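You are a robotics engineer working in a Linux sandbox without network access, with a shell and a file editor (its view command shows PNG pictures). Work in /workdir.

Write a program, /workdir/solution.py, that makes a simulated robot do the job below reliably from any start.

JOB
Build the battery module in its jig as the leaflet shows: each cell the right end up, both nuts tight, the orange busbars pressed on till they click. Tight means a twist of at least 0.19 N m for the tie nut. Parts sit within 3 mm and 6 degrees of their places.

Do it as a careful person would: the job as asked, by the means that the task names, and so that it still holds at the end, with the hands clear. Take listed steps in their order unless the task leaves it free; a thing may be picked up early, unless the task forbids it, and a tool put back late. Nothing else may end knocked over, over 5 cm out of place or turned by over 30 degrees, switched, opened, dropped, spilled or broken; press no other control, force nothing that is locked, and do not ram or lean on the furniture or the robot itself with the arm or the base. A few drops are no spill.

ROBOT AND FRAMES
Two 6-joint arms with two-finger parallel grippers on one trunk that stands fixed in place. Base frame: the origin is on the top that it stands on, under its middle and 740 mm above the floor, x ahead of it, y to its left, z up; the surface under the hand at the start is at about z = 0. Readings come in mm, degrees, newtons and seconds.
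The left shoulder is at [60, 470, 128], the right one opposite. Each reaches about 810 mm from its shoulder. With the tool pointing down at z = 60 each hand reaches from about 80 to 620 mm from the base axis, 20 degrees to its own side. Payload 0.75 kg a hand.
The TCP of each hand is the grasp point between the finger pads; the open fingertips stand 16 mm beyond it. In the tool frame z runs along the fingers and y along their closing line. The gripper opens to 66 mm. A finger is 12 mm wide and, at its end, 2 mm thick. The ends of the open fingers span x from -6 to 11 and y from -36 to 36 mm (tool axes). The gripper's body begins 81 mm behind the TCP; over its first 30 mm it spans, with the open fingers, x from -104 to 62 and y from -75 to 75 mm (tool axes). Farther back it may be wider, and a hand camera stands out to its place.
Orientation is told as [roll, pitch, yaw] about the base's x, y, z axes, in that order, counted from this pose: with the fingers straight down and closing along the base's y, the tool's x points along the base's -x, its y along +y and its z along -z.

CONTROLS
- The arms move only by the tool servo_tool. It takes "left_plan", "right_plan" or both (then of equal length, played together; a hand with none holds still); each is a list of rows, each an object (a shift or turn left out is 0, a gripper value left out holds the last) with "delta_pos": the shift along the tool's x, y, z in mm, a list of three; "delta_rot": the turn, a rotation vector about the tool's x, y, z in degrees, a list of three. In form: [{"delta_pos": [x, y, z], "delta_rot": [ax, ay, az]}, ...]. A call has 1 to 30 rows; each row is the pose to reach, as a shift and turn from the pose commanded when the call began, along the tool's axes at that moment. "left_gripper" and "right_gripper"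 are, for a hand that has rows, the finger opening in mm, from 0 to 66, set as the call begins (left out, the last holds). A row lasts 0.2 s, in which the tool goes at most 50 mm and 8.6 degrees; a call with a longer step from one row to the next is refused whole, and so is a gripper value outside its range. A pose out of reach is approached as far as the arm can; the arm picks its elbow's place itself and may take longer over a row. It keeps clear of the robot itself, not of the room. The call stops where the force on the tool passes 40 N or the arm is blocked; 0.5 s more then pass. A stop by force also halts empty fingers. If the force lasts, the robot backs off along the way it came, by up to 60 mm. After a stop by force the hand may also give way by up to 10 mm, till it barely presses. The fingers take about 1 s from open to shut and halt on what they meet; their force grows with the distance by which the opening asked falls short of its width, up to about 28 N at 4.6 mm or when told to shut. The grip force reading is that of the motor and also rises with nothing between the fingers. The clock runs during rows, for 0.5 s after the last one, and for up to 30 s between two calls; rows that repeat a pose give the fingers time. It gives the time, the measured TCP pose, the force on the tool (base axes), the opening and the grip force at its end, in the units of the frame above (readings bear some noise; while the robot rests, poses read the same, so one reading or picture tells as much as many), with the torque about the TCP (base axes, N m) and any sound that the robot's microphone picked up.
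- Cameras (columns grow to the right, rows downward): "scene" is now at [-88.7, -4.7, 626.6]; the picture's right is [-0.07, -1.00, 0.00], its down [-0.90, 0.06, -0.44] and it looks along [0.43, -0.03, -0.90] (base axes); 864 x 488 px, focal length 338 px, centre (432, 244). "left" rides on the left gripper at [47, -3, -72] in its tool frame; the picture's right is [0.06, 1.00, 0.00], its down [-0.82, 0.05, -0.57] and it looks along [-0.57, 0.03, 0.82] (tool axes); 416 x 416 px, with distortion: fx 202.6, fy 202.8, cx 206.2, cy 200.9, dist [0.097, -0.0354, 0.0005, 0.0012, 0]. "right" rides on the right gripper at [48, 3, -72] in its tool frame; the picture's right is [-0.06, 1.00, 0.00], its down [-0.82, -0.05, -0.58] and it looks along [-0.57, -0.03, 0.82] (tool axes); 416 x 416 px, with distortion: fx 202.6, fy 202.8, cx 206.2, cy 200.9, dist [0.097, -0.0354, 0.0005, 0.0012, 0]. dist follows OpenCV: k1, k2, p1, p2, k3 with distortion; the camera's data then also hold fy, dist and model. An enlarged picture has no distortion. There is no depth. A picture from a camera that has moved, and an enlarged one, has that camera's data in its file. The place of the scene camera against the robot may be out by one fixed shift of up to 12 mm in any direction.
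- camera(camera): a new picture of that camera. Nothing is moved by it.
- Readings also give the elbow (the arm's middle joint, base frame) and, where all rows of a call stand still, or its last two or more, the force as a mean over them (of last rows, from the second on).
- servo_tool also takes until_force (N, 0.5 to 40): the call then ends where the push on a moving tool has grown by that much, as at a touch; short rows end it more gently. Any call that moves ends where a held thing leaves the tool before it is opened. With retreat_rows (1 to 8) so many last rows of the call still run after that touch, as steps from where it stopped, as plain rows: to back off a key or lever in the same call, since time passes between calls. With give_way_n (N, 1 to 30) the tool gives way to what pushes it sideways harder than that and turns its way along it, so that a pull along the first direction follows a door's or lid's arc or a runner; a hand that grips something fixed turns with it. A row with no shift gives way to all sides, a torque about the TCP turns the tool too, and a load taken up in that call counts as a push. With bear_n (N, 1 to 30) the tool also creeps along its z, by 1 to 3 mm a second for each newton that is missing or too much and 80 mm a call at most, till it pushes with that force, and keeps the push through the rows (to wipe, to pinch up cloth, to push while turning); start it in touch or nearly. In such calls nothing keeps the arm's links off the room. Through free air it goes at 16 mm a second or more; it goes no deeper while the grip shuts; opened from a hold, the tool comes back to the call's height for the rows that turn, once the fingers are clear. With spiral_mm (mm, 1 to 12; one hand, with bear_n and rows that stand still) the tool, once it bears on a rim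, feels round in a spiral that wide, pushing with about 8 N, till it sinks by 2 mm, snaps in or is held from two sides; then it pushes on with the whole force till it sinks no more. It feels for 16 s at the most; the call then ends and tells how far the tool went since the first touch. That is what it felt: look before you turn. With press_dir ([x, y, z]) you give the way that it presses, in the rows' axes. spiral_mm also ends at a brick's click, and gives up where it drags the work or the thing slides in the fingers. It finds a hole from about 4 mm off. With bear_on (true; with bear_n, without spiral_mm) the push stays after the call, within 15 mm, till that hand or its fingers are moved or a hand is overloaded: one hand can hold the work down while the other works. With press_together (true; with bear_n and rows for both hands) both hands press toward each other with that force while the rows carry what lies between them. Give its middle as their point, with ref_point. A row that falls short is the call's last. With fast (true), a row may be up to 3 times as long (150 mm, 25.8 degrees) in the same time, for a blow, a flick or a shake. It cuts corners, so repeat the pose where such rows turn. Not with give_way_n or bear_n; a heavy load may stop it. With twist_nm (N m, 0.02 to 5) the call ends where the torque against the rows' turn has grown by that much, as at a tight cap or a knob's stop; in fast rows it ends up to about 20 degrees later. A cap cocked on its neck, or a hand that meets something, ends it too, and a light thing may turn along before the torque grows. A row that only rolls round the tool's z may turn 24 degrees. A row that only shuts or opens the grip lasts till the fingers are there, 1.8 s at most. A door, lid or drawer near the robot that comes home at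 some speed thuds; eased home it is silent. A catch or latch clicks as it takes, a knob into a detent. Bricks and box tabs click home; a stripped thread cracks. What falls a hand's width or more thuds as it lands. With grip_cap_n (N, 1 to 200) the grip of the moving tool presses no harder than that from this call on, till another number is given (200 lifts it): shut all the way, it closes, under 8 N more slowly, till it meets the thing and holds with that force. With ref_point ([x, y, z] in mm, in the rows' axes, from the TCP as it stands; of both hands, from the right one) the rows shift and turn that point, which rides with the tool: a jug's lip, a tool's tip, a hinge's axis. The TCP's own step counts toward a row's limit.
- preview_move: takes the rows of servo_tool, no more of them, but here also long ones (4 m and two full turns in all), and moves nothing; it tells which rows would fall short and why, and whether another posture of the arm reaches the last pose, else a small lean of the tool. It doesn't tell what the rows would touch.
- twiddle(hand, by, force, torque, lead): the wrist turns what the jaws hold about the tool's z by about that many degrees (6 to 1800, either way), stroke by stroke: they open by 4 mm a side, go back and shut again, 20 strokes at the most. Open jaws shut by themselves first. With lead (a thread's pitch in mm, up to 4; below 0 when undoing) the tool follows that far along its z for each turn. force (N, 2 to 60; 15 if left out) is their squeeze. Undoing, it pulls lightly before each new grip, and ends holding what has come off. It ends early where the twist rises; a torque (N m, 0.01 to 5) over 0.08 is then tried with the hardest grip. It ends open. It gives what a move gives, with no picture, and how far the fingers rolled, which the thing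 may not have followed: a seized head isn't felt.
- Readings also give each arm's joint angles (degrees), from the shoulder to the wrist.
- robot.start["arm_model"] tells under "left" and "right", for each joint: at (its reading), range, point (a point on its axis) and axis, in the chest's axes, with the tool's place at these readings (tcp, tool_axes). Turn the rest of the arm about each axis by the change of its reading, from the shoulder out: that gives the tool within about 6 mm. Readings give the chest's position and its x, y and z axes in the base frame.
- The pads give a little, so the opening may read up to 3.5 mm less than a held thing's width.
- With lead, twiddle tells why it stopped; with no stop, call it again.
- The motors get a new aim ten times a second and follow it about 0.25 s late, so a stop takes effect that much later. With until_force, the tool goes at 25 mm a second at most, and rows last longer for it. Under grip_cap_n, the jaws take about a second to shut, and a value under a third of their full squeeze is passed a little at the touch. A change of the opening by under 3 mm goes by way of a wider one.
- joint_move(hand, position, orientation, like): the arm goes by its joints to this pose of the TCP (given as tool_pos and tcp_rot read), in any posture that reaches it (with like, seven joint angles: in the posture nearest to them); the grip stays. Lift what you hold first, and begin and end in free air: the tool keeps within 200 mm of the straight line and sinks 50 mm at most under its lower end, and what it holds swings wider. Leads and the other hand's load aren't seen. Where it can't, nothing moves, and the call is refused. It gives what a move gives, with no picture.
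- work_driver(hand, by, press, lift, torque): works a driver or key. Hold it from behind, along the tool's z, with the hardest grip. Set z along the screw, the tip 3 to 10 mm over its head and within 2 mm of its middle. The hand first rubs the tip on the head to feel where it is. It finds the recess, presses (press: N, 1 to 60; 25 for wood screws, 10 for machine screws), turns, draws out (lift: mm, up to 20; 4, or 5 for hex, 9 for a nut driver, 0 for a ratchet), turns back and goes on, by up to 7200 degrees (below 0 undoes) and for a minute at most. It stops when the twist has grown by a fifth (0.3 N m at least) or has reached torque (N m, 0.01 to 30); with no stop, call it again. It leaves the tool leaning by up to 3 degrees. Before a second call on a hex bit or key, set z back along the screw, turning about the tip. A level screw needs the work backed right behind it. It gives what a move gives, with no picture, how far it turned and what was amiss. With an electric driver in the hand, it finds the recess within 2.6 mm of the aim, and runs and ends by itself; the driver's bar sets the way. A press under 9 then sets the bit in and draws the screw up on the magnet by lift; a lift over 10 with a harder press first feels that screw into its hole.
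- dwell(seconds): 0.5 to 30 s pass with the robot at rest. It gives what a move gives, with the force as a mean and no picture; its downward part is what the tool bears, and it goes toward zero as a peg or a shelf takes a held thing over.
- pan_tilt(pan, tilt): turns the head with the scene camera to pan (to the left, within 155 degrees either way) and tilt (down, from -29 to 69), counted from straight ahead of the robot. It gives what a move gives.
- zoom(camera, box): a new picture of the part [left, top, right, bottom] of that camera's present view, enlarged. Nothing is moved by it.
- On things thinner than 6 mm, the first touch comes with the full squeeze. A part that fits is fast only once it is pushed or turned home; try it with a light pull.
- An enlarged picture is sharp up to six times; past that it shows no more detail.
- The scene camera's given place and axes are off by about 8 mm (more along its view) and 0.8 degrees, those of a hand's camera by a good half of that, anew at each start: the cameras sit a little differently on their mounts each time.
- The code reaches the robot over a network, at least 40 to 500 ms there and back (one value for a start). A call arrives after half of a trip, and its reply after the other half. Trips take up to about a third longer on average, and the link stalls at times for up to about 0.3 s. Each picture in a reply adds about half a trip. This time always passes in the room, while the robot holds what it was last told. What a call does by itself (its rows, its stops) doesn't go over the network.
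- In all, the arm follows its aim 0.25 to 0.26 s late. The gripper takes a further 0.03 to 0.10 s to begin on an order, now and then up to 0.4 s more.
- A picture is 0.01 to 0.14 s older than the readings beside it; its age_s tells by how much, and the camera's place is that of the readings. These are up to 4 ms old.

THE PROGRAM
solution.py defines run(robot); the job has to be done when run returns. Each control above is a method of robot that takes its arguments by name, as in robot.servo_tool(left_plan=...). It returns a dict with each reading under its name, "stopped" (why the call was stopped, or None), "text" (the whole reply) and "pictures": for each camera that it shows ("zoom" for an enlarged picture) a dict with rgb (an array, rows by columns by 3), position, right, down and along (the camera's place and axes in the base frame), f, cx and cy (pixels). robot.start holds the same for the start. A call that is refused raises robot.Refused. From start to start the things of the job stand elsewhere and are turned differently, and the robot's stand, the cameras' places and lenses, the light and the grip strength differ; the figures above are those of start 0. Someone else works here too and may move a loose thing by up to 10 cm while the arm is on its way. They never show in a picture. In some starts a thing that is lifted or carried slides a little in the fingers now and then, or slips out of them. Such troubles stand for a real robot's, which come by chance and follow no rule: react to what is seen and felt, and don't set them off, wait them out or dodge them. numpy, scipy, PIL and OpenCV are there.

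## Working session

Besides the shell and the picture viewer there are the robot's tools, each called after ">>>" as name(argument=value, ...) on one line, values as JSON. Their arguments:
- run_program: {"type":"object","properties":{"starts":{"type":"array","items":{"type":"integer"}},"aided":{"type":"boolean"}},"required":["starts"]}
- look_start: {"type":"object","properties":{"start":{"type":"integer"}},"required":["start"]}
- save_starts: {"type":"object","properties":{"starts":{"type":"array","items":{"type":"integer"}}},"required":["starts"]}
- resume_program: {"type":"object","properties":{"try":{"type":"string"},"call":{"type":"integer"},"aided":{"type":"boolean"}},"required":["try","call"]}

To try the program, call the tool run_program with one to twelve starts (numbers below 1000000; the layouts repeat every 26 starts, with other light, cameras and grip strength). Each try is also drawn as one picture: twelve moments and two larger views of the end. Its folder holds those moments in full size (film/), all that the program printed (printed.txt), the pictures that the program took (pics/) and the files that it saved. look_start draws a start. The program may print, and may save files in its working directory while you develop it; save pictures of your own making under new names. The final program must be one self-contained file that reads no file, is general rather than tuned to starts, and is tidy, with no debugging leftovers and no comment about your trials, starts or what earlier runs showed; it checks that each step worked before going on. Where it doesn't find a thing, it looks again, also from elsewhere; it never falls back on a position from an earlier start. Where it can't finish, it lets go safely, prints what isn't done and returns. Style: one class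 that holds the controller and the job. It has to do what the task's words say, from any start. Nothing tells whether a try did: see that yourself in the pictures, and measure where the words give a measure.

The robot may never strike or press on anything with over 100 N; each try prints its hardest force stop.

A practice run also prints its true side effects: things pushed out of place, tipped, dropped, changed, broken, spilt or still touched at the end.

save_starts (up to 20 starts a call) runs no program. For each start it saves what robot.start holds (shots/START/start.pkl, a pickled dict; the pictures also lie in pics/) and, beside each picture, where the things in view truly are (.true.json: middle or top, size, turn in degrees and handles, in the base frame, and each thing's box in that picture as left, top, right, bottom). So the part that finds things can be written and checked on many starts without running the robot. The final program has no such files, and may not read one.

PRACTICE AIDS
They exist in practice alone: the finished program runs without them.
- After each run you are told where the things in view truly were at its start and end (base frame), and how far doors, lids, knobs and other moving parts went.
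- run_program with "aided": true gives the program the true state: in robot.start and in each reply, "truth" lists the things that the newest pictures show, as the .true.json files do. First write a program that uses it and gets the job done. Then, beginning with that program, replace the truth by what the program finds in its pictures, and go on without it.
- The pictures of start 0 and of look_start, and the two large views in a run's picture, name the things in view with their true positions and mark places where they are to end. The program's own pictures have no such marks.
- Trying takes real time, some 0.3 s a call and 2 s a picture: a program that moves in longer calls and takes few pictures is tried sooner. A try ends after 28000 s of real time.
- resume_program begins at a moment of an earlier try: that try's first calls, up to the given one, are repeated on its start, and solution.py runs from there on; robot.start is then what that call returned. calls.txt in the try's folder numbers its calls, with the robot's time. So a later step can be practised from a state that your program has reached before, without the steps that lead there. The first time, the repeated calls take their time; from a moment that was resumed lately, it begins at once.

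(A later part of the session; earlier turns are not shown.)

```bash
cd /workdir; cat src/f_job.py
```

```text
    # ------------------------------------------------------------ finding the parts

    def aim_head(self, pan, tilt):
        self.call('pan_tilt', pan=pan, tilt=tilt)
        told = camera_pose(self.robot.camera(camera='scene')['pictures']['scene'])
        self.put(self.head, None, told, [10, 10, 10, 0.7, 0.7, 0.7])

    def add_part(self, kind, T):
        """A part that may rest on the table about there."""
        part = self.spare.pop() if self.spare else self.add_body(kind)
        part.kind, part.shape, part.floor, part.fallen = kind, MODELS[kind], KINDS[kind].floor, False
        self.put(part, None, T, KINDS[kind].resting)
        self.parts.append(part)
        return part

    def forget(self, part):
        self.parts.remove(part)
        self.placed = None if part is self.placed else self.placed
        self.spare.append(part)

    def loose(self, kind):
        return [part for part in self.parts if part.kind == kind and part.parent is None]

    def missing(self):
        """How many more of each kind have to be found."""
        wanted = Counter(['jig', 'leaflet'] + [place.kind for place in self.todo[bool(self.placed):]])
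        return {kind: wanted[kind] - len(self.loose(kind)) for kind in KINDS if wanted[kind] > len(self.loose(kind))}

    def is_taken(self, T):
        """Whether a known thing already is where another would stand."""
        spots = [T[:3, 3] + height * Z for height in (4, 12)]
        return any(depth_in(other.shape, apply(inv(self.where(other)), spots)).max() > -6 for other in self.parts)

    def find(self, kind, views):
        """Adds the best places for the missing parts of a kind in views of the table."""
        spec, count, spots, graded = KINDS[kind], self.missing().get(kind, 0), [], []
        for view, area in views if count else []:
            found = search_table(view, self.where(view.camera), MODELS[kind], spec.level, area, spec.yaws, spec.grid)
            if kind == 'lower':  # only their colours tell its ends apart
                found += [(score, T @ pose(yaw=180)) for score, T in found]
            spots += [(score - sum(norm(T[:3, 3] - spot) < 8 for spot in self.doubted), T, view)
                      for score, T in found if score > 0.3]
        for score, T, view in sorted(spots, key=lambda spot: -spot[0]):
            if len(graded) < 2 * count + 6 and not self.is_taken(T):
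                part = self.add_part(kind, T)
                fit = self.fit(view, part, within=1.5 + spec.grid)
                graded += [(score + fit.share, T, view)] if fit and fit.good else []
                self.forget(part)
        for grade, T, view in sorted(graded, key=lambda spot: -spot[0]):
            if kind in self.missing() and not self.is_taken(T):
                part = self.add_part(kind, T)
                self.note_find(kind, grade, T, [g[0] for g in graded])  #dev
                if not self.match(view, part, within=1.5 + spec.grid):
                    self.forget(part)

    def clue(self, view, spot):
        """Where a view of a spot is green and where it is red, apart from the known cells and the leaflet."""
        inward, unknown = inv(self.where(view.camera)), np.ones(view.size[::-1], np.uint8)
        for part in self.parts:
            corners = apply(inward @ self.where(part), part.shape.corners)
            if part.kind in ('minus', 'plus', 'leaflet') and corners[:, 2].min() > 20:
                cv2.fillConvexPoly(unknown, cv2.convexHull(project(view, corners).astype(np.int32)), 0)
        unknown = cv2.erode(unknown, np.ones((7, 7), np.uint8))
        masks = np.dstack([(view.tints[..., GREEN] > 0.3) & (view.tints[..., RED] < 0), view.tints[..., RED] > 0.4])
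        blur = 4.0 * view.f / apply(inward, spot)[2]
        return Record(view=view, inward=inward,
                      colours=cv2.GaussianBlur(np.float32((masks - 0.3) * unknown[..., None]), (0, 0), blur))

    def find_stray(self, kinds, views):
        """Adds a cell that has got away, however it lies: where the most green is that no known cell explains."""
        best = Record(green=0.15)
        for view, (x, y) in views:
            grid = box(np.arange(*x, 4.0), np.arange(*y, 4.0), [30.0])
            clue = self.clue(view, grid.mean(0))
            green = pixels_at(view, clue.colours[..., 0], apply(clue.inward, grid))
            if green.max() > best.green:
                best = Record(green=green.max(), spot=grid[green.argmax()], clue=clue)
        if best.green == 0.15:
            return
        clues = [best.clue]
        for arm in self.look_round(best.spot):
            view = self.picture(arm.camera, best.spot + box(*[(-80, 80)] * 3))
            for part in self.parts:
                self.match(view, part)
            clues.append(self.clue(view, best.spot))
        middle, axis = search_cell(clues, best.spot)
        kind = max(kinds, key=lambda kind: 0.7 - axis[2] if kind == 'minus' else axis[2])
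        for up in (axis, -axis) if kind == 'plus' else (-axis, axis):
            level = np.cross(up, Z) / norm(np.cross(up, Z))
            part = self.add_part(kind, np.eye(4))
            self.put(part, None, pose(middle - up * CELL_LENGTH / 2, np.c_[np.cross(level, up), level, up]), np.zeros(6))
            self.loosen(part, [3, 3, 7, 5, 5, 5], middle)
            part.floor, part.fallen = part.floor if abs(up[2]) > 0.7 else -99.0, up[2] < 0.95
            self.note('stray', kind, round(best.green, 2), middle, up)  #dev
            if self.match(view, part):
                self.match(best.clue.view, part)
                break
            self.forget(part)
        self.park()

    def look_round(self, spot):
        """Brings a hand's camera to three sides of a spot in turn, and gives its arm each time."""
        def viewpoint(arm, turn):
            yaw = heading(arm.chain.points[0] - spot) + turn
            return hand_pose(apply(pose(spot, yaw=yaw), (70, 0, 140)), yaw)
        arm = min(self.arms, key=lambda arm: self.strain(arm, viewpoint(arm, 0)))
        for turn in (70, -70, 0):
            self.park(but=arm)
            self.travel(arm, viewpoint(arm, turn), 66)
            yield arm

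    def area_view(self, x, y):
        """An enlarged scene picture of an area of the table, with that area."""
        return self.picture(self.head, box(np.add(x, (-90, 90)), np.add(y, (-60, 60)), (0,))), (x, y)

    def survey(self):
        """Checks where the loose parts are and finds the missing ones, with the hands' cameras if need be."""
        self.park()
        views = [self.area_view(x, y) for x in ((-80, 150), (150, 380), (380, 620))
                 for y in ((-660, -220), (-220, 220), (220, 660))]
        for part in [part for kind in KINDS if kind != 'jig' for part in self.loose(kind)]:
            fits = [self.fit(view, part) for view, _ in views]
            if any(fits) and not any(fit.good for fit in fits if fit):
                self.forget(part)
        for _ in range(2):
            short = [kind for kind in Counter(self.missing()).elements() if KINDS[kind] is CELL]
            if 0 < len(short) <= 2:
                self.find_stray(short, views)
        for kind in self.missing():
            if kind == 'minus' and self.loose('plus'):  # their tray shows them best in a picture of its own
                spots = np.array([self.where(cell)[:2, 3] for cell in self.loose('plus')])
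                x, y = np.c_[spots.min(0) - 60, spots.max(0) + 60]
                views.insert(0, (self.picture(self.head, box(x, y, (20, 74))), (x, y)))
            self.find(kind, views)
        for arm in self.arms:
            for x, y in ((380, 330), (330, 90), (150, 200)):
                if set(self.missing()) - {'leaflet'}:
                    self.look_from_above(arm, x, y * arm.side)
        self.park()

    def look_from_above(self, arm, x, y):
        """Looks for the missing parts with a hand's camera."""
        self.park(but=arm)
        self.travel(arm, hand_pose((x, y, 230), heading((x, y) - arm.chain.points[0, :2]), 0), 66)
        view = self.picture(arm.camera)
        for part in list(self.parts):
            self.match(view, part)
        for kind in self.missing():
            self.find(kind, [(view, ((x - 220, x + 220), (y - 220, y + 220)))])

    def bare_spots(self, radius):
        """Points in front of the robot around which the scene camera shows nothing but table."""
        self.park()
        view, (x, y) = self.area_view((40, 460), (-330, 330))
        grid = np.stack(np.meshgrid(np.arange(*x, 2.0), np.arange(*y, 2.0), [0.0], indexing='ij'), -1)[:, :, 0]
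        u = project(view, apply(inv(self.where(self.head)), grid)).astype(np.float32)
        flat = cv2.remap(view.tints[..., 1:], u[..., 0], u[..., 1], cv2.INTER_LINEAR)
        unlike = abs(flat - np.median(flat, axis=(0, 1))) * (0.4, 1, 1, 1) > 0.15
        edge = abs(flat - cv2.blur(flat, (5, 5))) > 0.06
        room = 2 * cv2.distanceTransform(np.pad(~(unlike | edge).any(2), 1).astype(np.uint8), cv2.DIST_L2, 5)
        return grid[::12, ::12][room[1:-1:12, 1:-1:12] > radius]

    def calibrate(self, arm):
        """Learns where the hand's camera sits from the fingers, and the joints' errors from views of the jig."""
        for opening in (24, 66):
            self.grip(arm, opening)
            tips = apply(self.where(arm.tool), box((-9, 9), (-opening, opening), (-20, 16)))
            self.match(self.picture(arm.camera, tips), arm.fingers)
        jig = self.built['jig']
        for turn, tilt, height in ((0, 15, 190), (40, 5, 160), (-35, 20, 160)):
            centre = self.where(jig)[:3, 3]
            back = (arm.chain.points[0] - centre) * (1, 1, 0)
            at = centre + back / norm(back) * max(60.0, norm(back) - 470) + height * Z
            self.travel(arm, hand_pose(at, heading(back) + turn, tilt))
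            self.inspect(arm.camera, jig, self.around(jig, 150))
        self.park()
```

```bash
cd /workdir; cat src/g_steps.py
```

```text
    # ------------------------------------------------------------ taking a part

    def strain(self, arm, T, part=None):
        """How awkward a pose of the tool is: out of reach, near a joint's end, or near the table or other things.

        If the hand is to take a part, its open fingers need room too.
        """
        chain, inner = self.as_read(arm, T)
        q = posture(chain, inner)
        miss = norm(gap(inner, forward(chain, q)[0]))
        room = np.minimum(q - chain.low, chain.high - q)
        cost = 200 * miss + np.maximum(8 - room, 0).sum() + 0.5 * max(0.0, 52 - q[2]) + 0.02 * abs(q[5])
        fingers = finger_points(KINDS[part.kind].opening) if part else np.zeros((0, 3))
        points = apply(T, np.vstack([HAND, fingers]))
        cost += max(0.0, 20 - points[:len(HAND), 2].min()) ** 2 / 10
        for thing in self.parts + [self.stand]:
            if thing is not arm.load and thing is not part:
                by_hand, by_fingers = np.split(depth_in(thing.shape, apply(inv(self.where(thing)), points)), [len(HAND)])
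                cost += (20 + by_hand).max(initial=0) ** 2 / 10 + (3 + by_fingers).max(initial=0) ** 2 / 3
        return cost

    def grips_for(self, place):
        """Strain, arm and grip for each way of lowering a part into a place, the handiest first."""
        spec, seat, options = KINDS[place.kind], self.seat(place), []
        for arm in self.arms:
            for side in (0, 180):
                for tilt, shift in spec.grips:
                    grip = grip_pose(place.kind, side, tilt, shift)
                    cost = max(self.strain(arm, raised(seat, height) @ grip) for height in (0, spec.mouth + 15))
                    options.append((cost + 0.5 * abs(tilt - spec.grips[0][0]) + 0.3 * abs(shift), arm, grip))
        return sorted(options, key=lambda option: option[0])

    def choose(self, part, grips):
        """The one of these grips that is best also for picking the part up, and from which side."""
        best = Record(cost=np.inf)
        for cost, arm, grip in grips:
            for spin in KINDS[part.kind].spins:
                T = self.where(part) @ pose(yaw=spin) @ grip
                total = cost + 10 * sum(norm(gap(T, failed)) < 15 for failed in self.tried)
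                total += 300 * max(0.0, abs(T[2, 1]) - 0.1) + 5 * max(0.0, 135 - lean(T))  # it has to come from above
                if total < best.cost - 1.5:
                    total += max(self.strain(arm, raised(T, height), part) for height in (0, 50))
                    if total < best.cost:
                        best = Record(cost=total, arm=arm, grip=grip, spin=spin)
        self.note('choice', part.kind, best.arm.name, round(best.cost, 1), round(grips[0][0], 1), best.spin, gap(best.grip, pose(axes=DOWN)))  #dev
        return best

    def fetch(self, place):
        """Takes a part for a place, by way of the table if the arm that suits the place cannot reach it."""
        grips = self.grips_for(place)
        for part in self.loose(place.kind):
            self.put_right(part, grips[0][1])
        standing = [part for part in self.loose(place.kind) if not part.fallen]
        if not standing:
            raise RuntimeError('none was found standing')
        part = min(standing, key=lambda other: norm(gap(self.where(other), self.seat(place))[:3]))
        choice = self.choose(part, grips)
        if choice.cost > grips[0][0] + AWKWARD and is_small(part):
            far = [(0.0, arm, grip_pose(part.kind, 0, 20)) for arm in self.arms]
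            self.put_aside(self.take(part, self.choose(part, far)), taker=grips[0][1])
            choice = self.choose(part, grips)
        return self.take(part, choice)

    def put_right(self, part, taker):
        """Stands a fallen cell up, if need be after laying it down in a handier way; it may wait for more room."""
        for options in (RIGHTING, RIGHTING[:6]):
            if part.fallen:
                choice = self.choose(part, [(cost, arm, grip) for cost, grip in options for arm in self.arms])
                if choice.cost > AWKWARD and not all(other.fallen for other in self.loose(part.kind)):
                    return
                self.put_aside(self.take(part, choice), taker)

    def spot(self, arm, part):
        """Makes sure that a loose part still is where it was, or very near."""
        for doubt in ([0.5, 0.5, 0, 0, 0, 0.5], [5.0, 5.0, 2.0, 1.5, 1.5, 5.0]):
            self.loosen(part, np.multiply(doubt, [1, 1, 1, 1, 1, part.fallen or len(KINDS[part.kind].yaws) > 1]))
            if self.inspect(arm.camera, part, self.around(part, 35)):
                return
        self.doubted.append(self.where(part)[:3, 3])
        self.forget(part)
        raise RuntimeError('it is not where it was seen')

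    def take(self, part, choice):
        """Grips a part and lifts it; gives the arm that holds it."""
        arm, spec = choice.arm, KINDS[part.kind]
        part.T = part.T @ pose(yaw=choice.spin)
        low = spec.top - spec.pad + 14

        def goal(height):
            return raised(self.where(part) @ choice.grip, height)
        self.tried.append(goal(0))
        self.park(but=arm)
        self.travel(arm, goal(low + 45), spec.opening)
        self.spot(arm, part)
        self.move(arm, goal(low))
        self.spot(arm, part)
        self.settle(arm, goal(low), box((0,), (-30, 30), (16,)), 1.0)
        self.move(arm, goal(0), 6.0, free=False)
        self.settle(arm, goal(0), [16 * Z], 1.0)
        self.grip(arm, 0)
        self.note('gripped', arm.opening, self.reply[arm.name + '_grasp_force'], gap(self.where(arm.tool), goal(0)))  #dev
        start, away = self.where(arm.tool), self.off_the_foot(part)
        if part.T[2, 3] < JIG_TOP - 2:
            part.home = pose(away) @ part.T
        arm.load, part.floor, part.grip = part, -99.0, choice.grip
        self.hand_over(part, arm.tool)
        self.loosen(part, [0.7, 1.2, 0.7, 1.2, 1.2, 1.2], PAD)
        for step in ([0.4 * away + 3 * Z] if away.any() else []) + [away + 45 * Z]:
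            self.move(arm, pose(step) @ start, 8.0, free=False)
        self.check_load(arm)
        return arm

    def off_the_foot(self, part):
        """The shift that brings a part on the table clear of the arms' feet."""
        points = apply(self.where(part), part.shape.rows[:, :3])
        away = min((((point - arm.chain.points[0]) * (1, 1, 0)) for arm in self.arms for point in points), key=norm)
        return away / norm(away) * np.clip(FOOT + 20 - norm(away), 0, 25)

    def holds(self, arm):
        width = KINDS[arm.load.kind].width
        return width - 5 < arm.opening < width + 2

    def check_load(self, arm, place=None):
        """Measures anew how the load sits in the fingers, where it may have slid, and where its place is."""
        part = arm.load
        if not self.holds(arm):
            raise RuntimeError('it is not in the hand')
        points = self.around(part)
        if place:
            points = np.vstack([points, apply(self.seat(place), box((-40, 40), (-40, 40), (20,)))])
        for doubt in ([0.3, 0.1, 0.3, 0.15, 0.7, 0.15], [4.0, 0.3, 4.0, 0.7, 8.0, 0.7]):
            self.loosen(part, doubt, PAD)
            seen = self.inspect(arm.camera, part, points)
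            if place and not is_small(part):  # the hand's camera does not show how its ends lie
                from_above = self.inspect(self.head, part, np.vstack([points, self.around(self.built['jig'])]))
                seen = from_above or (seen and part.kind != 'plate')
            if seen:
                self.note('in hand', gap(part.T, pose(axes=DOWN)), arm.opening)  #dev
                return
        raise RuntimeError('it sits badly in the hand')

    # ------------------------------------------------------------ setting it down

    def seat(self, place):
        return self.where(self.built[place.on]) @ place.seat

    def misfit(self, part, place):
        """How far the ends of a part's underside are from their places: sideways and upward."""
        keys = KINDS[part.kind].keys
        misses = apply(inv(self.seat(place)) @ self.where(part), keys) - keys
        return np.linalg.norm(misses[:, :2], axis=1).max(), misses[:, 2].max()

    def over(self, arm, seat, height):
        """The tool's pose that holds its load so high over a seat."""
        return raised(seat, height) @ inv(arm.load.T)

    def line_up(self, arm, place, height, tolerance):
        self.check_load(arm, place)
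        goal = self.over(arm, self.seat(place), height)
        if lean(arm.load.grip @ arm.load.T) > 15 or self.strain(arm, goal) > 150:
            raise RuntimeError('it has turned too far in the hand')
        self.settle(arm, goal, apply(arm.load.T, KINDS[place.kind].keys), tolerance)

    def feed_in(self, arm, place):
        """Lowers the load into its place; where it catches, lifts it and aims anew, and then a little aside."""
        spec = KINDS[place.kind]
        self.travel(arm, self.over(arm, self.seat(place), spec.approach))
        self.line_up(arm, place, spec.approach, 2.5)
        for aside in (0 * X, 0 * X, X, -X, Y, -Y):
            aim = Record(kind=place.kind, on=place.on, seat=place.seat @ pose(aside))
            self.move(arm, self.over(arm, self.seat(aim), spec.mouth + 4), 10.0, free=False)
            self.line_up(arm, aim, spec.mouth + 4, spec.play)
            if self.press_on(arm, aim) if place.kind == 'busbar' else self.slide_in(arm, aim):
                return
            self.lift(arm, max(0.0, spec.mouth + 4 - self.misfit(arm.load, place)[1]) + 2)
            self.loosen(arm.tool, WOBBLE)
        raise RuntimeError('it catches on its way in')

    def slide_in(self, arm, place):
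        """Whether the load goes all the way down; one that catches may slide or turn in the fingers."""
        spec, shove = KINDS[place.kind], 0.0
        for height in spec.stages:
            self.move(arm, self.over(arm, self.seat(place) @ pose(shove * X), height), 4.0, free=False)
            if place.kind == 'upper' and height > 0:
                self.rub(arm, place)
            self.check_load(arm, place)
            self.note('lowered', height, gap(inv(self.seat(place)) @ self.where(arm.load), np.eye(4)))  #dev
            sideways, upward = self.misfit(arm.load, place)
            if sideways > 3.5 or upward > max(height, spec.rest) + spec.give or lean(self.where(arm.load)) > 6:
                return False
            if place.kind == 'lower':  # an end that hangs on its stop comes off it when shoved toward the other end
                shove = np.clip(-100 * self.where(arm.load)[2, 0], -2.5, 2.5)
        return upward < max(height, spec.rest) + 3.5

    def rub(self, arm, place):
        """While the load rests on the mouth of its place, rubs it round in a widening spiral."""
        mouth = KINDS[place.kind].mouth
        for half in range(8):
            if self.misfit(arm.load, place)[1] < mouth - 3:
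                return
            path = [arm.q]
            for angle in 180 * half + np.arange(30, 181, 30):
                aside = pose(rot(angle * Z) @ X * (0.8 + angle / 500))
                path.append(inverse(*self.as_read(arm, self.over(arm, self.seat(place) @ aside, mouth - 6)), path[-1]))
            self.follow(arm, path[1:], free=False)
            self.note('rubbed', half, gap(inv(self.seat(place)) @ self.where(arm.load), np.eye(4)))  #dev

    def press_on(self, arm, place):
        """Whether the load clicks on; after the click it gets one more push."""
        for height in KINDS[place.kind].stages:
            self.move(arm, self.over(arm, self.seat(place), height), 4.0, free=False)
            self.note('pressed', height, gap(inv(self.seat(place)) @ self.where(arm.load), np.eye(4)))  #dev
            if self.clicked:
                self.move(arm, self.over(arm, self.seat(place), height - 7), 4.0, free=False)
                self.lift(arm, 0.0)
                return True
        return False

    def release(self, arm, parent, play):
        """Opens the fingers by so much; from now on the load rests on the parent."""
        part = arm.load
        self.hand_over(part, parent)
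        self.grip(arm, min(66.0, KINDS[part.kind].width + play))
        self.loosen(part, [1.0, 1.0, 1.5, 1.0, 1.0, 1.0])
        self.loosen(arm.tool, 0.5 * WOBBLE)
        arm.load = None

    def put_aside(self, arm, taker=None):
        """Sets the load on the table: a big part where it lay, a small one where the taker can reach it.

        A cell that is held across its axis is laid down.
        """
        part, lying = arm.load, lean(arm.load.grip) < 98

        def toward(other, spot):
            return heading(other.chain.points[0] - spot)

        def cost(seat):
            taking = 0.0
            if lying:
                taking = self.strain(arm, seat @ RIGHTING[0][1])
            elif taker:
                taking = self.strain(taker, hand_pose(seat[:3, 3] + 30 * Z, toward(taker, seat[:3, 3])))
            return self.strain(arm, self.over(arm, seat, 0)) + taking
        if not is_small(part):
            seats = [part.home, part.home @ pose(yaw=180)]
        elif lying:
            seats = [pose(spot, yaw=yaw) @ LYING for spot in self.bare_spots(50)[::2] for yaw in range(0, 360, 45)]
        else:
            seats = [pose(spot, yaw=toward(arm, spot) - heading(part.T[0, :3])) for spot in self.bare_spots(34)]
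        if not seats:
            raise RuntimeError('there is no room on the table')
        seat = min(seats, key=cost)
        self.note('aside', seat[:3, 3], cost(seat), len(seats), lying)  #dev
        self.travel(arm, self.over(arm, seat, 25))
        self.match(self.picture(arm.camera, self.around(part)), part)
        self.settle(arm, self.over(arm, seat, 25), [part.T[:3, 3]], 2.0)
        self.move(arm, self.over(arm, seat, -4), 5.0, free=False)
        self.release(arm, None, 14)
        self.put(part, None, pose(part.T[:3, 3] * (1, 1, 0) + seat[2, 3] * Z, seat[:3, :3]), [3, 3, 0.2, 0.2, 0.2, 2])
        part.fallen = lying
        self.lift(arm, 45)

    # ------------------------------------------------------------ the nuts

    def screw_down(self, nut, place):
        """Turns a nut that sits on its stud, stroke by stroke, until it is tight."""
        spec, arm = KINDS['nut'], self.grips_for(place)[0][1]
        self.put(nut, nut.parent, raised(place.seat, self.misfit(nut, place)[1]), [0.2, 0.2, 1.0, 0.2, 0.2, 0.0])
        behind = heading(arm.chain.points[0] - self.seat(place)[:3, 3])
        grip = grip_pose('nut', behind + STROKE / 2 - heading(self.seat(place)[:3, 0]), 0)
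        self.park(but=arm)
        self.travel(arm, raised(self.where(nut) @ grip, 22), spec.opening)
        if not self.inspect(arm.camera, nut, self.around(nut, 50)):
            self.forget(nut)
            raise RuntimeError('it is not on its stud')
        self.settle(arm, raised(self.where(nut) @ grip, 22), [16 * Z], 1.5)
        self.move(arm, self.where(nut) @ grip, 6.0, free=False)
        for _ in range(int(2 * spec.rest / PITCH * 360 / STROKE)):
            self.settle(arm, self.where(nut) @ grip, [10 * Z], 1.0)
            start, height = arm.aim[5], self.misfit(nut, place)[1]
            self.grip(arm, 0)
            if abs(arm.opening - spec.width) > 5:
                raise RuntimeError('the fingers miss it')
            if height > spec.rest - 1.2:  # a light push until the thread has taken
                self.lift(arm, -2.0)
            tight = not self.roll(arm, STROKE, twist_nm=0.2) and self.tighten(arm)
            self.grip(arm, spec.opening)
            self.roll(arm, arm.sense * (start - arm.aim[5]))
            nut.T = raised(nut.T, -np.clip(height, 0.0, PITCH * STROKE / 360))
            self.loosen(nut, [0, 0, 0.4, 0, 0, 0])
            self.inspect(arm.camera, nut, self.around(nut, 50))
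            self.note('nut', gap(nut.T, place.seat))  #dev
            if tight:
                self.lift(arm, 45)
                if self.misfit(nut, place)[1] > 2.5:
                    raise RuntimeError('it binds before it is down')
                return
        raise RuntimeError('it does not get tight')

    def tighten(self, arm):
        """Turns on in small steps; True once the twist is high enough, or levels off well above what is needed."""
        twists = []
        while len(twists) < 10 and max(twists, default=0.0) < TIGHT:
            self.roll(arm, 2.0)
            twists.append(-forward(arm.chain, arm.q)[0][:3, 2] @ self.reply[arm.name + '_moment'])
        self.note('twists', np.array(twists))  #dev
        return max(twists) > 0.8 * TIGHT

    # ------------------------------------------------------------ the job

    def confirm(self, place):
        """Looks whether the part that was let go sits in its place; in doubt, looks again from other sides."""
        part, spec, seen = self.placed, KINDS[place.kind], False
        nearby = [arm for arm in self.arms if not arm.parked]
        for arm in itertools.chain(nearby, self.look_round(self.seat(place)[:3, 3])):
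            shown = self.inspect(arm.camera, part, self.around(part, 40))
            if not (shown and is_small(part)):
                self.park()
                shown = self.inspect(self.head, part, self.around(self.built['jig'], 40)) or shown
            sideways, upward = self.misfit(part, place)
            self.note('verified', shown, place.kind, gap(part.T, place.seat), round(sideways, 1), round(upward, 1))  #dev
            if shown and sideways < 6 and upward < spec.rest + spec.proud and lean(part.T) < 8:
                return
            seen = seen or shown
            self.loosen(part, np.full(6, 3.0))
        self.placed = None
        if not seen:
            self.forget(part)
            raise RuntimeError('it is not seen in its place')
        self.hand_over(part, None)
        raise RuntimeError('it does not sit in its place')

    def install(self, place):
        """One try at a step of the leaflet; a part that an earlier try has put in its place stays there."""
        if not self.placed:
            arm, self.clicked = self.fetch(place), False
            self.feed_in(arm, place)
            self.placed = part = arm.load
            self.release(arm, self.built[place.on], 4 if place.kind == 'plate' else 6)
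            if place.kind == 'plate':  # it drops the last bit, since the fingers do not fit between the cells
                part.T = raised(part.T, -self.misfit(part, place)[1])
            self.lift(arm, 45)
        self.confirm(place)
        if place.kind == 'nut':
            self.screw_down(self.placed, place)
        if place.kind == 'upper':  # the studs leave it no play
            self.put(self.placed, self.placed.parent, place.seat @ pose(yaw=180 * (self.placed.T[0, 0] < 0)), np.zeros(6))
        self.built[place.kind], self.placed, self.tried = self.placed, None, []

    def empty_hands(self):
        for arm in self.arms:
            if arm.load and self.holds(arm):
                self.put_aside(arm)
            elif not arm.parked:
                if arm.load:
                    self.forget(arm.load)
                    arm.load = None
                self.grip(arm, min(66.0, arm.opening + 10))
                self.lift(arm, 30)
        self.park()

    def set_up(self):
        self.aim_head(0, 62)
        self.survey()
        if not self.loose('jig'):
            raise RuntimeError('the jig was not found')
        self.built['jig'] = self.loose('jig')[0]
        for arm in self.arms:
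            self.calibrate(arm)

    def persist(self, name, step):
        """Tries a step until it works, each time anew with empty hands and a fresh look at the table."""
        for attempt in range(TRIES):
            try:
                if attempt:
                    self.empty_hands()
                    self.survey()
                step()
                return True
            except (RuntimeError, self.robot.Refused) as mishap:
                print(f'Trouble with {name}: {mishap}.')
                self.note('MISHAP', name, mishap)  #dev
        return False

    def build(self):
        if self.built or self.persist('the jig', self.set_up):
            while self.todo and self.persist(self.todo[0].name, lambda: self.install(self.todo[0])):
                self.todo.pop(0)
                self.checkpoint(str(len(LEAFLET) - len(self.todo)))  #dev
        self.persist('clearing the hands', self.empty_hands)
        print('Not done: ' + ', '.join(place.name for place in self.todo) if self.todo else 'The module is built.')


def run(robot):
    Assembler(robot).build()
```

```bash
cd /workdir; cat src/a_geom.py src/d_kin.py; cat devtail.py x2.py x8.py
```

```text
"""Builds the battery module in its jig, in the leaflet's order.

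Every part has a model of its edges.  One Kalman filter holds the poses of the parts and the errors
of the arms and cameras, and each picture corrects it by matching those edges.  The arms are steered
joint by joint, with a lead that takes up their friction.  Lengths are in mm, angles in degrees.
"""
import itertools
from collections import Counter
from types import SimpleNamespace as Record

import cv2
import numpy as np
from scipy.spatial import ConvexHull
from scipy.spatial.transform import Rotation

X, Y, Z = np.eye(3)
DOWN = np.diag([-1.0, 1.0, -1.0])  # the tool's axes at roll = pitch = yaw = 0
RAD = np.pi / 180


# ---------------------------------------------------------------- poses (4 x 4 matrices)

def norm(v):
    return float(np.linalg.norm(v))


def skew(v):
    return np.array([[0, -v[2], v[1]], [v[2], 0, -v[0]], [-v[1], v[0], 0.0]])


def rot(vector):
    angle = norm(vector)
    K = skew(vector) / max(angle, 1e-12)
    return np.eye(3) + np.sin(angle * RAD) * K + (1 - np.cos(angle * RAD)) * K @ K


def pose(at=(0, 0, 0), axes=None, yaw=0.0):
    T = np.eye(4)
    T[:3, :3] = rot(yaw * Z) if axes is None else axes
    T[:3, 3] = at
    return T


def inv(T):
    return pose(-T[:3, :3].T @ T[:3, 3], T[:3, :3].T)


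def apply(T, points):
    return np.asarray(points, float) @ T[:3, :3].T + T[:3, 3]


def nudge(T, step):
    """T shifted by step[:3] and turned about its own origin by step[3:], in the outer axes."""
    return pose(T[:3, 3] + step[:3], rot(step[3:]) @ T[:3, :3])


def gap(A, B):
    """The step that nudges B onto A."""
    turn = Rotation.from_matrix(A[:3, :3] @ B[:3, :3].T).as_rotvec(degrees=True)
    return np.r_[A[:3, 3] - B[:3, 3], turn]


def lever(arm):
    """Turns a step about one point into the same step about a point that lies `arm` further."""
    L = np.eye(6)
    L[:3, 3:] = -skew(arm) * RAD
    return L


def turned(R):
    """Turns a step into other axes."""
    return np.kron(np.eye(2), R)


def raised(T, height):
    return pose(T[:3, 3] + height * Z, T[:3, :3])


def heading(v):
    return float(np.degrees(np.arctan2(v[1], v[0])))


def wrap(angle):
    return (angle + 180.0) % 360.0 - 180.0


def lean(T):
    """The angle between the z axis of T and the upright."""
    return float(np.degrees(np.arccos(np.clip(T[2, 2], -1, 1))))


# ---------------------------------------------------------------- the arms

JOINTS = [0, 1, 3, 4, 5, 6]  # the entries of a joint reading that move
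# How far each joint trails its aim, to begin with, by the terms of lag_terms; and how unsure that is.
LAG = np.array([[0, 0, 0.16, 0], [0.09, 0.18, 0.21, 0.1], [0, 0.1, 0.15, 0.05], [0, 0, 0.17, 0], [0, 0, 0.2, 0], [0, 0, 0.2, 0]])
LAG_DOUBT = np.array([[0.05, 0, 0.05, 0], [0.3, 0.05, 0.1, 0.03], [0.3, 0.1, 0.1, 0.03], [0.05, 0.3, 0.05, 0], [0.1, 0.5, 0.05, 0], [0.05, 0, 0.05, 0]])
LEAN_BACK = 14.0  # of the left upper arm, which has a wall behind it
LEAST_BEND = 22.0  # of the elbow
PAD = np.array([2.5, 0.0, 10.0])  # where the fingers hold, in the tool's frame
WOBBLE = np.array([0.7, 0.7, 0.7, 0.25, 0.25, 0.25])  # the part of the tool's error that changes with the posture
WOBBLE_RANGE = 250.0  # over so long a move it changes
CLEAR_HEIGHT = 125.0  # above everything that stands on the table
AWKWARD = 14.0  # a strain from which on a small part is first brought nearer
TRIES = 6
LEAST_SHARE = 0.5  # of a body's edges that a picture has to show


def make_chain(description, chest, lean_back):
    def column(key):
        return np.array(description[key], float)[JOINTS]
    low, high = column('range').T + [[3.0], [-3.0]]
    low[1:3] = -lean_back, LEAST_BEND
    axes = Rotation.from_matrix(np.array(description['tool_axes']).T).as_matrix()
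    return Record(rest=column('at'), low=low, high=high, points=column('point') + chest,
                  axes=column('axis') / np.linalg.norm(column('axis'), axis=1, keepdims=True),
                  tool=pose(np.add(description['tcp'], chest), axes))


def forward(chain, q):
    """The tool's pose at these joint angles, and its step for a degree of each joint."""
    T, points, axes = np.eye(4), [], []
    for point, axis, angle in zip(chain.points, chain.axes, q - chain.rest):
        points.append(apply(T, point))
        axes.append(T[:3, :3] @ axis)
        R = rot(axis * angle)
        T = T @ pose(point - R @ point, R)
    T = T @ chain.tool
    return T, np.c_[np.cross(axes, T[:3, 3] - points) * RAD, axes].T


def lag_terms(chain, q, ways, mass):
    """What a joint's lag is made of: a constant, the weight it bears, and friction, which grows with that weight."""
    T, rates = forward(chain, q)
    weight = sum(share * (lever(-back * T[:3, 2]) @ rates)[2] for share, back in ((0.3, 200), (1.0, 110), (mass, 0)))
    weight = weight / (100 * RAD) - 1.2 * np.sin((q[1] + 11.3) * RAD) * (np.arange(6) == 1)
    return np.c_[np.ones(6), weight, ways, ways * abs(weight)]


def inverse(chain, goal, q):
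    """Joint angles near q that bring the tool as near to the goal as the joints' ranges let it come."""
    for _ in range(25):
        T, rates = forward(chain, q)
        miss, free = gap(goal, T), np.ones(6, bool)
        for _ in range(2):
            step = np.linalg.solve((rates * free).T @ (rates * free) + 1e-3 * np.eye(6), (rates * free).T @ miss)
            free &= ~((q <= chain.low) & (step < 0) | (q >= chain.high) & (step > 0))
        q = np.clip(q + step / max(1.0, abs(step).max() / 15), chain.low, chain.high)
        if abs(step).max() < 2e-3:
            break
    return q


def posture(chain, goal):
    """Joint angles for a goal, with the elbow up and the wrist not flipped."""
    q = np.array([0.0, 15.0, 80.0, 0.0, 85.0, 0.0])
    now, wanted = (heading(apply(T, -200 * Z) - chain.points[0]) for T in (forward(chain, q)[0], goal))
    q[0] = wrap(wanted - now) * chain.axes[0, 2]
    T, rates = forward(chain, q)
    q[5] = wrap(heading(goal[:3, 1]) - heading(T[:3, 1])) * rates[5, 5]
    return inverse(chain, goal, np.clip(q, chain.low, chain.high))


def straight(chain, q, goal, pace):
    """Joint angles along a straight move, `pace` mm apart at most."""
    start = forward(chain, q)[0]
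    step, path = gap(goal, start), [q]
    count = int(max(norm(step[:3]) / pace, norm(step[3:]) / 4)) + 1
    for share in np.arange(1, count + 1) / count:
        path.append(inverse(chain, nudge(start, share * step), path[-1]))
    return path[1:]


def swing(chain, start, end, underside):
    """Joint angles along a free move on which the points `underside` sink no lower than at its ends."""
    def lowest(T):
        return apply(T, underside)[:, 2].min()
    A, B = forward(chain, start)[0], forward(chain, end)[0]
    count = int(max(norm(A[:3, 3] - B[:3, 3]) / 30, abs(end - start).max() / 6)) + 1
    path = []
    for share in np.arange(1, count + 1) / count:
        q = start + share * (end - start)
        T = forward(chain, q)[0]
        path.append(inverse(chain, raised(T, (1 - share) * lowest(A) + share * lowest(B) - lowest(T)), q))
    return path


def within_steps(chain, aims):
    """The tool's poses for a list of joint aims, with more put in where a row would be too long."""
    poses = [forward(chain, aims[0])[0]]
    for before, after in zip(aims, aims[1:]):
        step = gap(forward(chain, after)[0], poses[-1])
        count = int(max(norm(step[:3]) / 46, norm(step[3:]) / 8)) + 1
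        poses += [forward(chain, before + (after - before) * k / count)[0] for k in range(1, count + 1)]
    return poses[1:]


def read_pose(reply, name):
    axes = Rotation.from_euler('xyz', reply[name + '_tcp_rot'], degrees=True).as_matrix() @ DOWN
    return pose(reply[name + '_tool_pos'], axes)


def row(shift=(0, 0, 0), turn=(0, 0, 0)):
    return {'delta_pos': [float(v) for v in shift], 'delta_rot': [float(v) for v in turn]}


def hand_pose(at, yaw, tilt=0.0):
    """The tool at a point with its camera toward yaw; a tilt leans the wrist toward that side."""
    return pose(at, rot((yaw + 180) * Z) @ DOWN @ rot(-tilt * Y))


def grip_pose(kind, side, tilt=0.0, shift=0.0):
    """The tool in the frame of a part that it holds.  A nut has to be on the tool's own axis."""
    return pose(yaw=side) @ hand_pose((shift, 0, KINDS[kind].pad), 0, tilt) @ pose(-PAD * (kind != 'nut', 1, 1))


def finger_points(opening):
    """Points on the backs of the two fingers, in the tool's frame."""
    wedge = [(3 + x * (5 + 0.28 * back), 1.8 + 0.42 * back, 16 - back) for x in (-1, 0, 1) for back in range(0, 53, 13)]
    points = np.vstack([wedge, box((-27, -7, 13, 33), (6, 27), (-38, -58))]) + opening / 2 * Y
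    return np.vstack([points, points * (1, -1, 1)])


def is_small(part):
    return np.ptp(part.shape.corners[:, 0]) < 60


HAND = np.array([(x, y, -81.0) for x in (-104, -80, -55, -30, 0, 30, 62) for y in (-75, -50, -25, 0, 25, 50, 75)]
                + [(x, y, -60.0) for x in (35, 62) for y in (-15, 15)]
                + [(x, y, -38.0) for x in (-27, 33) for y in (-60, 60)]
                + [(x, y, z) for x in (-45, 45) for y in (-45, 45) for z in (-130.0, -180.0, -230.0)])
# A fallen cell has its x axis upward.  The more the hand leans along it, the easier it is stood up; as (cost, grip).
RIGHTING = [(cost, pose(yaw=180 * (tilt < 0)) @ hand_pose((np.sign(tilt), 0, pad), 0, tilt) @ pose(-PAD))
            for cost, tilt, pad in ((0, 58, 59), (0, 35, 59), (0, 10, 59), (1, 70, 59), (3, 78, 59), (2, 58, 45),
                                    (9, 90, 35), (9, -90, 35), (10, 90, 55), (10, -90, 55), (10, 90, 15), (10, -90, 15),
                                    (12, 140, 12))]
LYING = pose((CELL_LENGTH / 2, 0, 10.5), rot(-90 * Y))


# ================= development wrapper (not part of the final program)
import pickle, os, time
np.set_printoptions(precision=2, suppress=True, linewidth=170)
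class Tally:
    def __init__(s, robot): s.r = robot; s.truth = None; s.n = 0; s.start = robot.start; s.Refused = robot.Refused; s.texts = open('replies.txt', 'w')
    def __getattr__(s, name):
        f = getattr(s.r, name)
        def g(**k):
            s.n += 1; r = f(**k)
            if 'truth' in r: s.truth = r['truth']['things'] if isinstance(r['truth'], dict) else r['truth']
            if name not in ('zoom', 'camera'):
                extra = [l for l in r['text'].split('\n') if not l.startswith(('left_', 'right_', 'chest', 'head pan', 't:', 'left joints allow', 'right joints allow'))]
                if extra or r['stopped']: s.texts.write(f"{s.n} {name} {r['stopped']} {extra}\n"); s.texts.flush()
            return r
        return g
class Dev(Assembler):
    def __init__(s, robot):
        s.moves = []; s.views = []; s.log = open('log.txt', 'w'); s.cur = None; s.t0 = time.time(); os.makedirs('v', exist_ok=True)
        super().__init__(Tally(robot))
    def say(s, *a): print(f'[{s.robot.n}]', *a, file=s.log, flush=True)
    def note(s, *a): s.say('**', *a)
    def note_find(s, kind, grade, T, gs): s.say('found', kind, round(grade, 2), T[:3, 3], round(heading(T[:3, 0])))
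    def picture(s, camera, points=None):
        s.flush(); view = super().picture(camera, points)
        s.cur = dict(n=s.robot.n, im=None, view=view, marks=[], cam=camera.kind, matches=[], q={a.name: a.q.copy() for a in s.arms},
                     load={a.name: a.load.kind if a.load else None for a in s.arms}, opening={a.name: a.opening for a in s.arms}, camT=s.where(camera))
        return view
    def flush(s):
        c, s.cur = s.cur, None
        if c is None: return
        v = c.pop('view'); sc = 1.5 if c['cam'] != 'scene' else 1
        raw = np.clip(v.rgb[:, :, ::-1], 0, 255).astype(np.uint8)
        im = cv2.resize(raw, None, fx=sc, fy=sc, interpolation=cv2.INTER_CUBIC)
        for uv, col in c.pop('marks'):
            for u in uv:
                if np.all(np.abs(u) < 5000): cv2.circle(im, tuple(int(round(a)) for a in ((u + 0.5) * sc - 0.5) * 16), 12, col, -1, cv2.LINE_AA, 4)
        cv2.imwrite(f"v/{c['n']:04d}.jpg", im, [1, 85])
        c.update(f=v.f, centre=v.centre, told=v.told, im=cv2.imencode('.jpg', raw, [1, 96])[1]); s.views.append(c)
    def note_match(s, view, body, samples, expected, fit, found):
        T = nudge(expected, fit.step); R = s.where(view.camera)[:3, :3]
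        s.say(f'   {view.camera.kind[0]} sees {body.kind}{body.slot.start // 6} {"ok" if found else "NO"} n={len(samples[0])} share={fit.share:.2f} surp={fit.surprise:.1f} step={turned(R) @ fit.step}')
        if s.cur and s.cur['view'] is view:
            s.cur['marks'].append((project(view, apply(T, samples[0])), (0, 255, 255) if found else (255, 0, 255)))
            s.cur['matches'].append(dict(kind=body.kind, id=body.slot.start // 6, found=found, T=T, expected=expected, info=fit.information, pull=fit.pull, share=fit.share, samples=samples, parent=body.parent.kind if body.parent else None))
    def note_move(s, arm, start, goal, way, free):
        s.moves.append(dict(n=s.robot.n, arm=arm.name, start=start.copy(), goal=goal.copy(), q=arm.q.copy(), aim=arm.aim.copy(), way=way, free=free, load=arm.load.kind if arm.load else None,
                            force=np.r_[s.reply[arm.name + '_force'], s.reply[arm.name + '_moment']], lag=arm.lag.copy()))
        e = gap(forward(arm.chain, arm.q)[0], forward(arm.chain, goal)[0])
        s.say(f'{arm.name[0]} move {"" if free else "(contact) "}to {s.where(arm.tool)[:3, 3].round(1)} err={e} F={s.reply[arm.name + "_force"]} g={arm.opening} {s.reply["stopped"] or ""}')
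    def state(s): return {k: v for k, v in vars(s).items() if k not in ('robot', 'log', 'moves', 'views', 'cur', 't0', 'reply')}
    def checkpoint(s, name):
        s.say('CHECKPOINT', name, f't={s.reply["t"]} real={time.time() - s.t0:.0f}')
        lenses = [(c, c.lens) for c in [s.head] + [a.camera for a in s.arms]]
        for c, l in lenses: c.lens = Record(size=l.size, f=l.f, centre=l.centre)
        pickle.dump((s.robot.n, s.state(), {k: v for k, v in s.reply.items() if k != 'pictures'}), open(f'cp_{name}.pkl', 'wb'))
    def finish(s):
        s.flush(); pickle.dump(dict(moves=s.moves, views=s.views, chains={a.name: a.chain for a in s.arms}), open('dev.pkl', 'wb'))
        print(f'calls {s.robot.n} t={s.reply["t"]} real={time.time() - s.t0:.0f} cpu={time.process_time():.0f}')
def resumed(robot, path):
    s = Dev.__new__(Dev); n, state, s.reply = pickle.load(open(path, 'rb')); vars(s).update(state)
    s.moves = []; s.views = []; s.log = open('log.txt', 'w'); s.cur = None; s.t0 = time.time(); os.makedirs('v', exist_ok=True)
    s.robot = Tally(robot); s.robot.n = n
    for a in s.arms: a.fingers.shape = finger_model(a.opening)
    for b in s.bodies:
        if b.kind in MODELS: b.shape = MODELS[b.kind]
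        vars(b).setdefault('fallen', False)
    return s
def run(robot):
    s = Dev(robot)
    try:
        s.build()
    finally:
        s.finish()
class Dropper(Dev):
    def feed_in(s, arm, place):
        k = len(LEAFLET) - len(s.todo)
        if k in s.drops:
            s.drops.remove(k)
            goal = s.over(arm, s.seat(place), KINDS[place.kind].approach); T = s.where(arm.tool)
            low = apply(T, apply(arm.load.T, arm.load.shape.corners))[:, 2].min()
            way = (goal[:3, 3] - T[:3, 3]) * (1, 1, 0); extra = s.rng.uniform(3, 60)
            s.follow(arm, straight(*s.as_read(arm, raised(T, CLEAR_HEIGHT - low))[:1], arm.q, s.as_read(arm, pose(way / norm(way) * extra) @ raised(T, CLEAR_HEIGHT - low))[1], 25.0), free=False)
            s.grip(arm, 30); s.grip(arm, 0); s.say('** DROP', k, round(extra))
            raise RuntimeError('dropped on purpose')
        super().feed_in(arm, place)
    def note(s, *a):
        super().note(*a)
        if a[0] == 'stray' and s.robot.truth:
            t = min((t for t in s.robot.truth if 'module cell' in t['name']), key=lambda t: norm(a[3] - t['centre']))
            s.say('** truth', t['centre'], t['yaw'], t['tilt'])
def run(robot):
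    s = Dropper(robot); s.rng = np.random.default_rng(int(robot.start['left_tool_pos'][0] * 10)); s.drops = [int(s.rng.integers(1, 7)), int(s.rng.integers(7, 13))]
    try:
        s.build()
    finally:
        s.finish()
```

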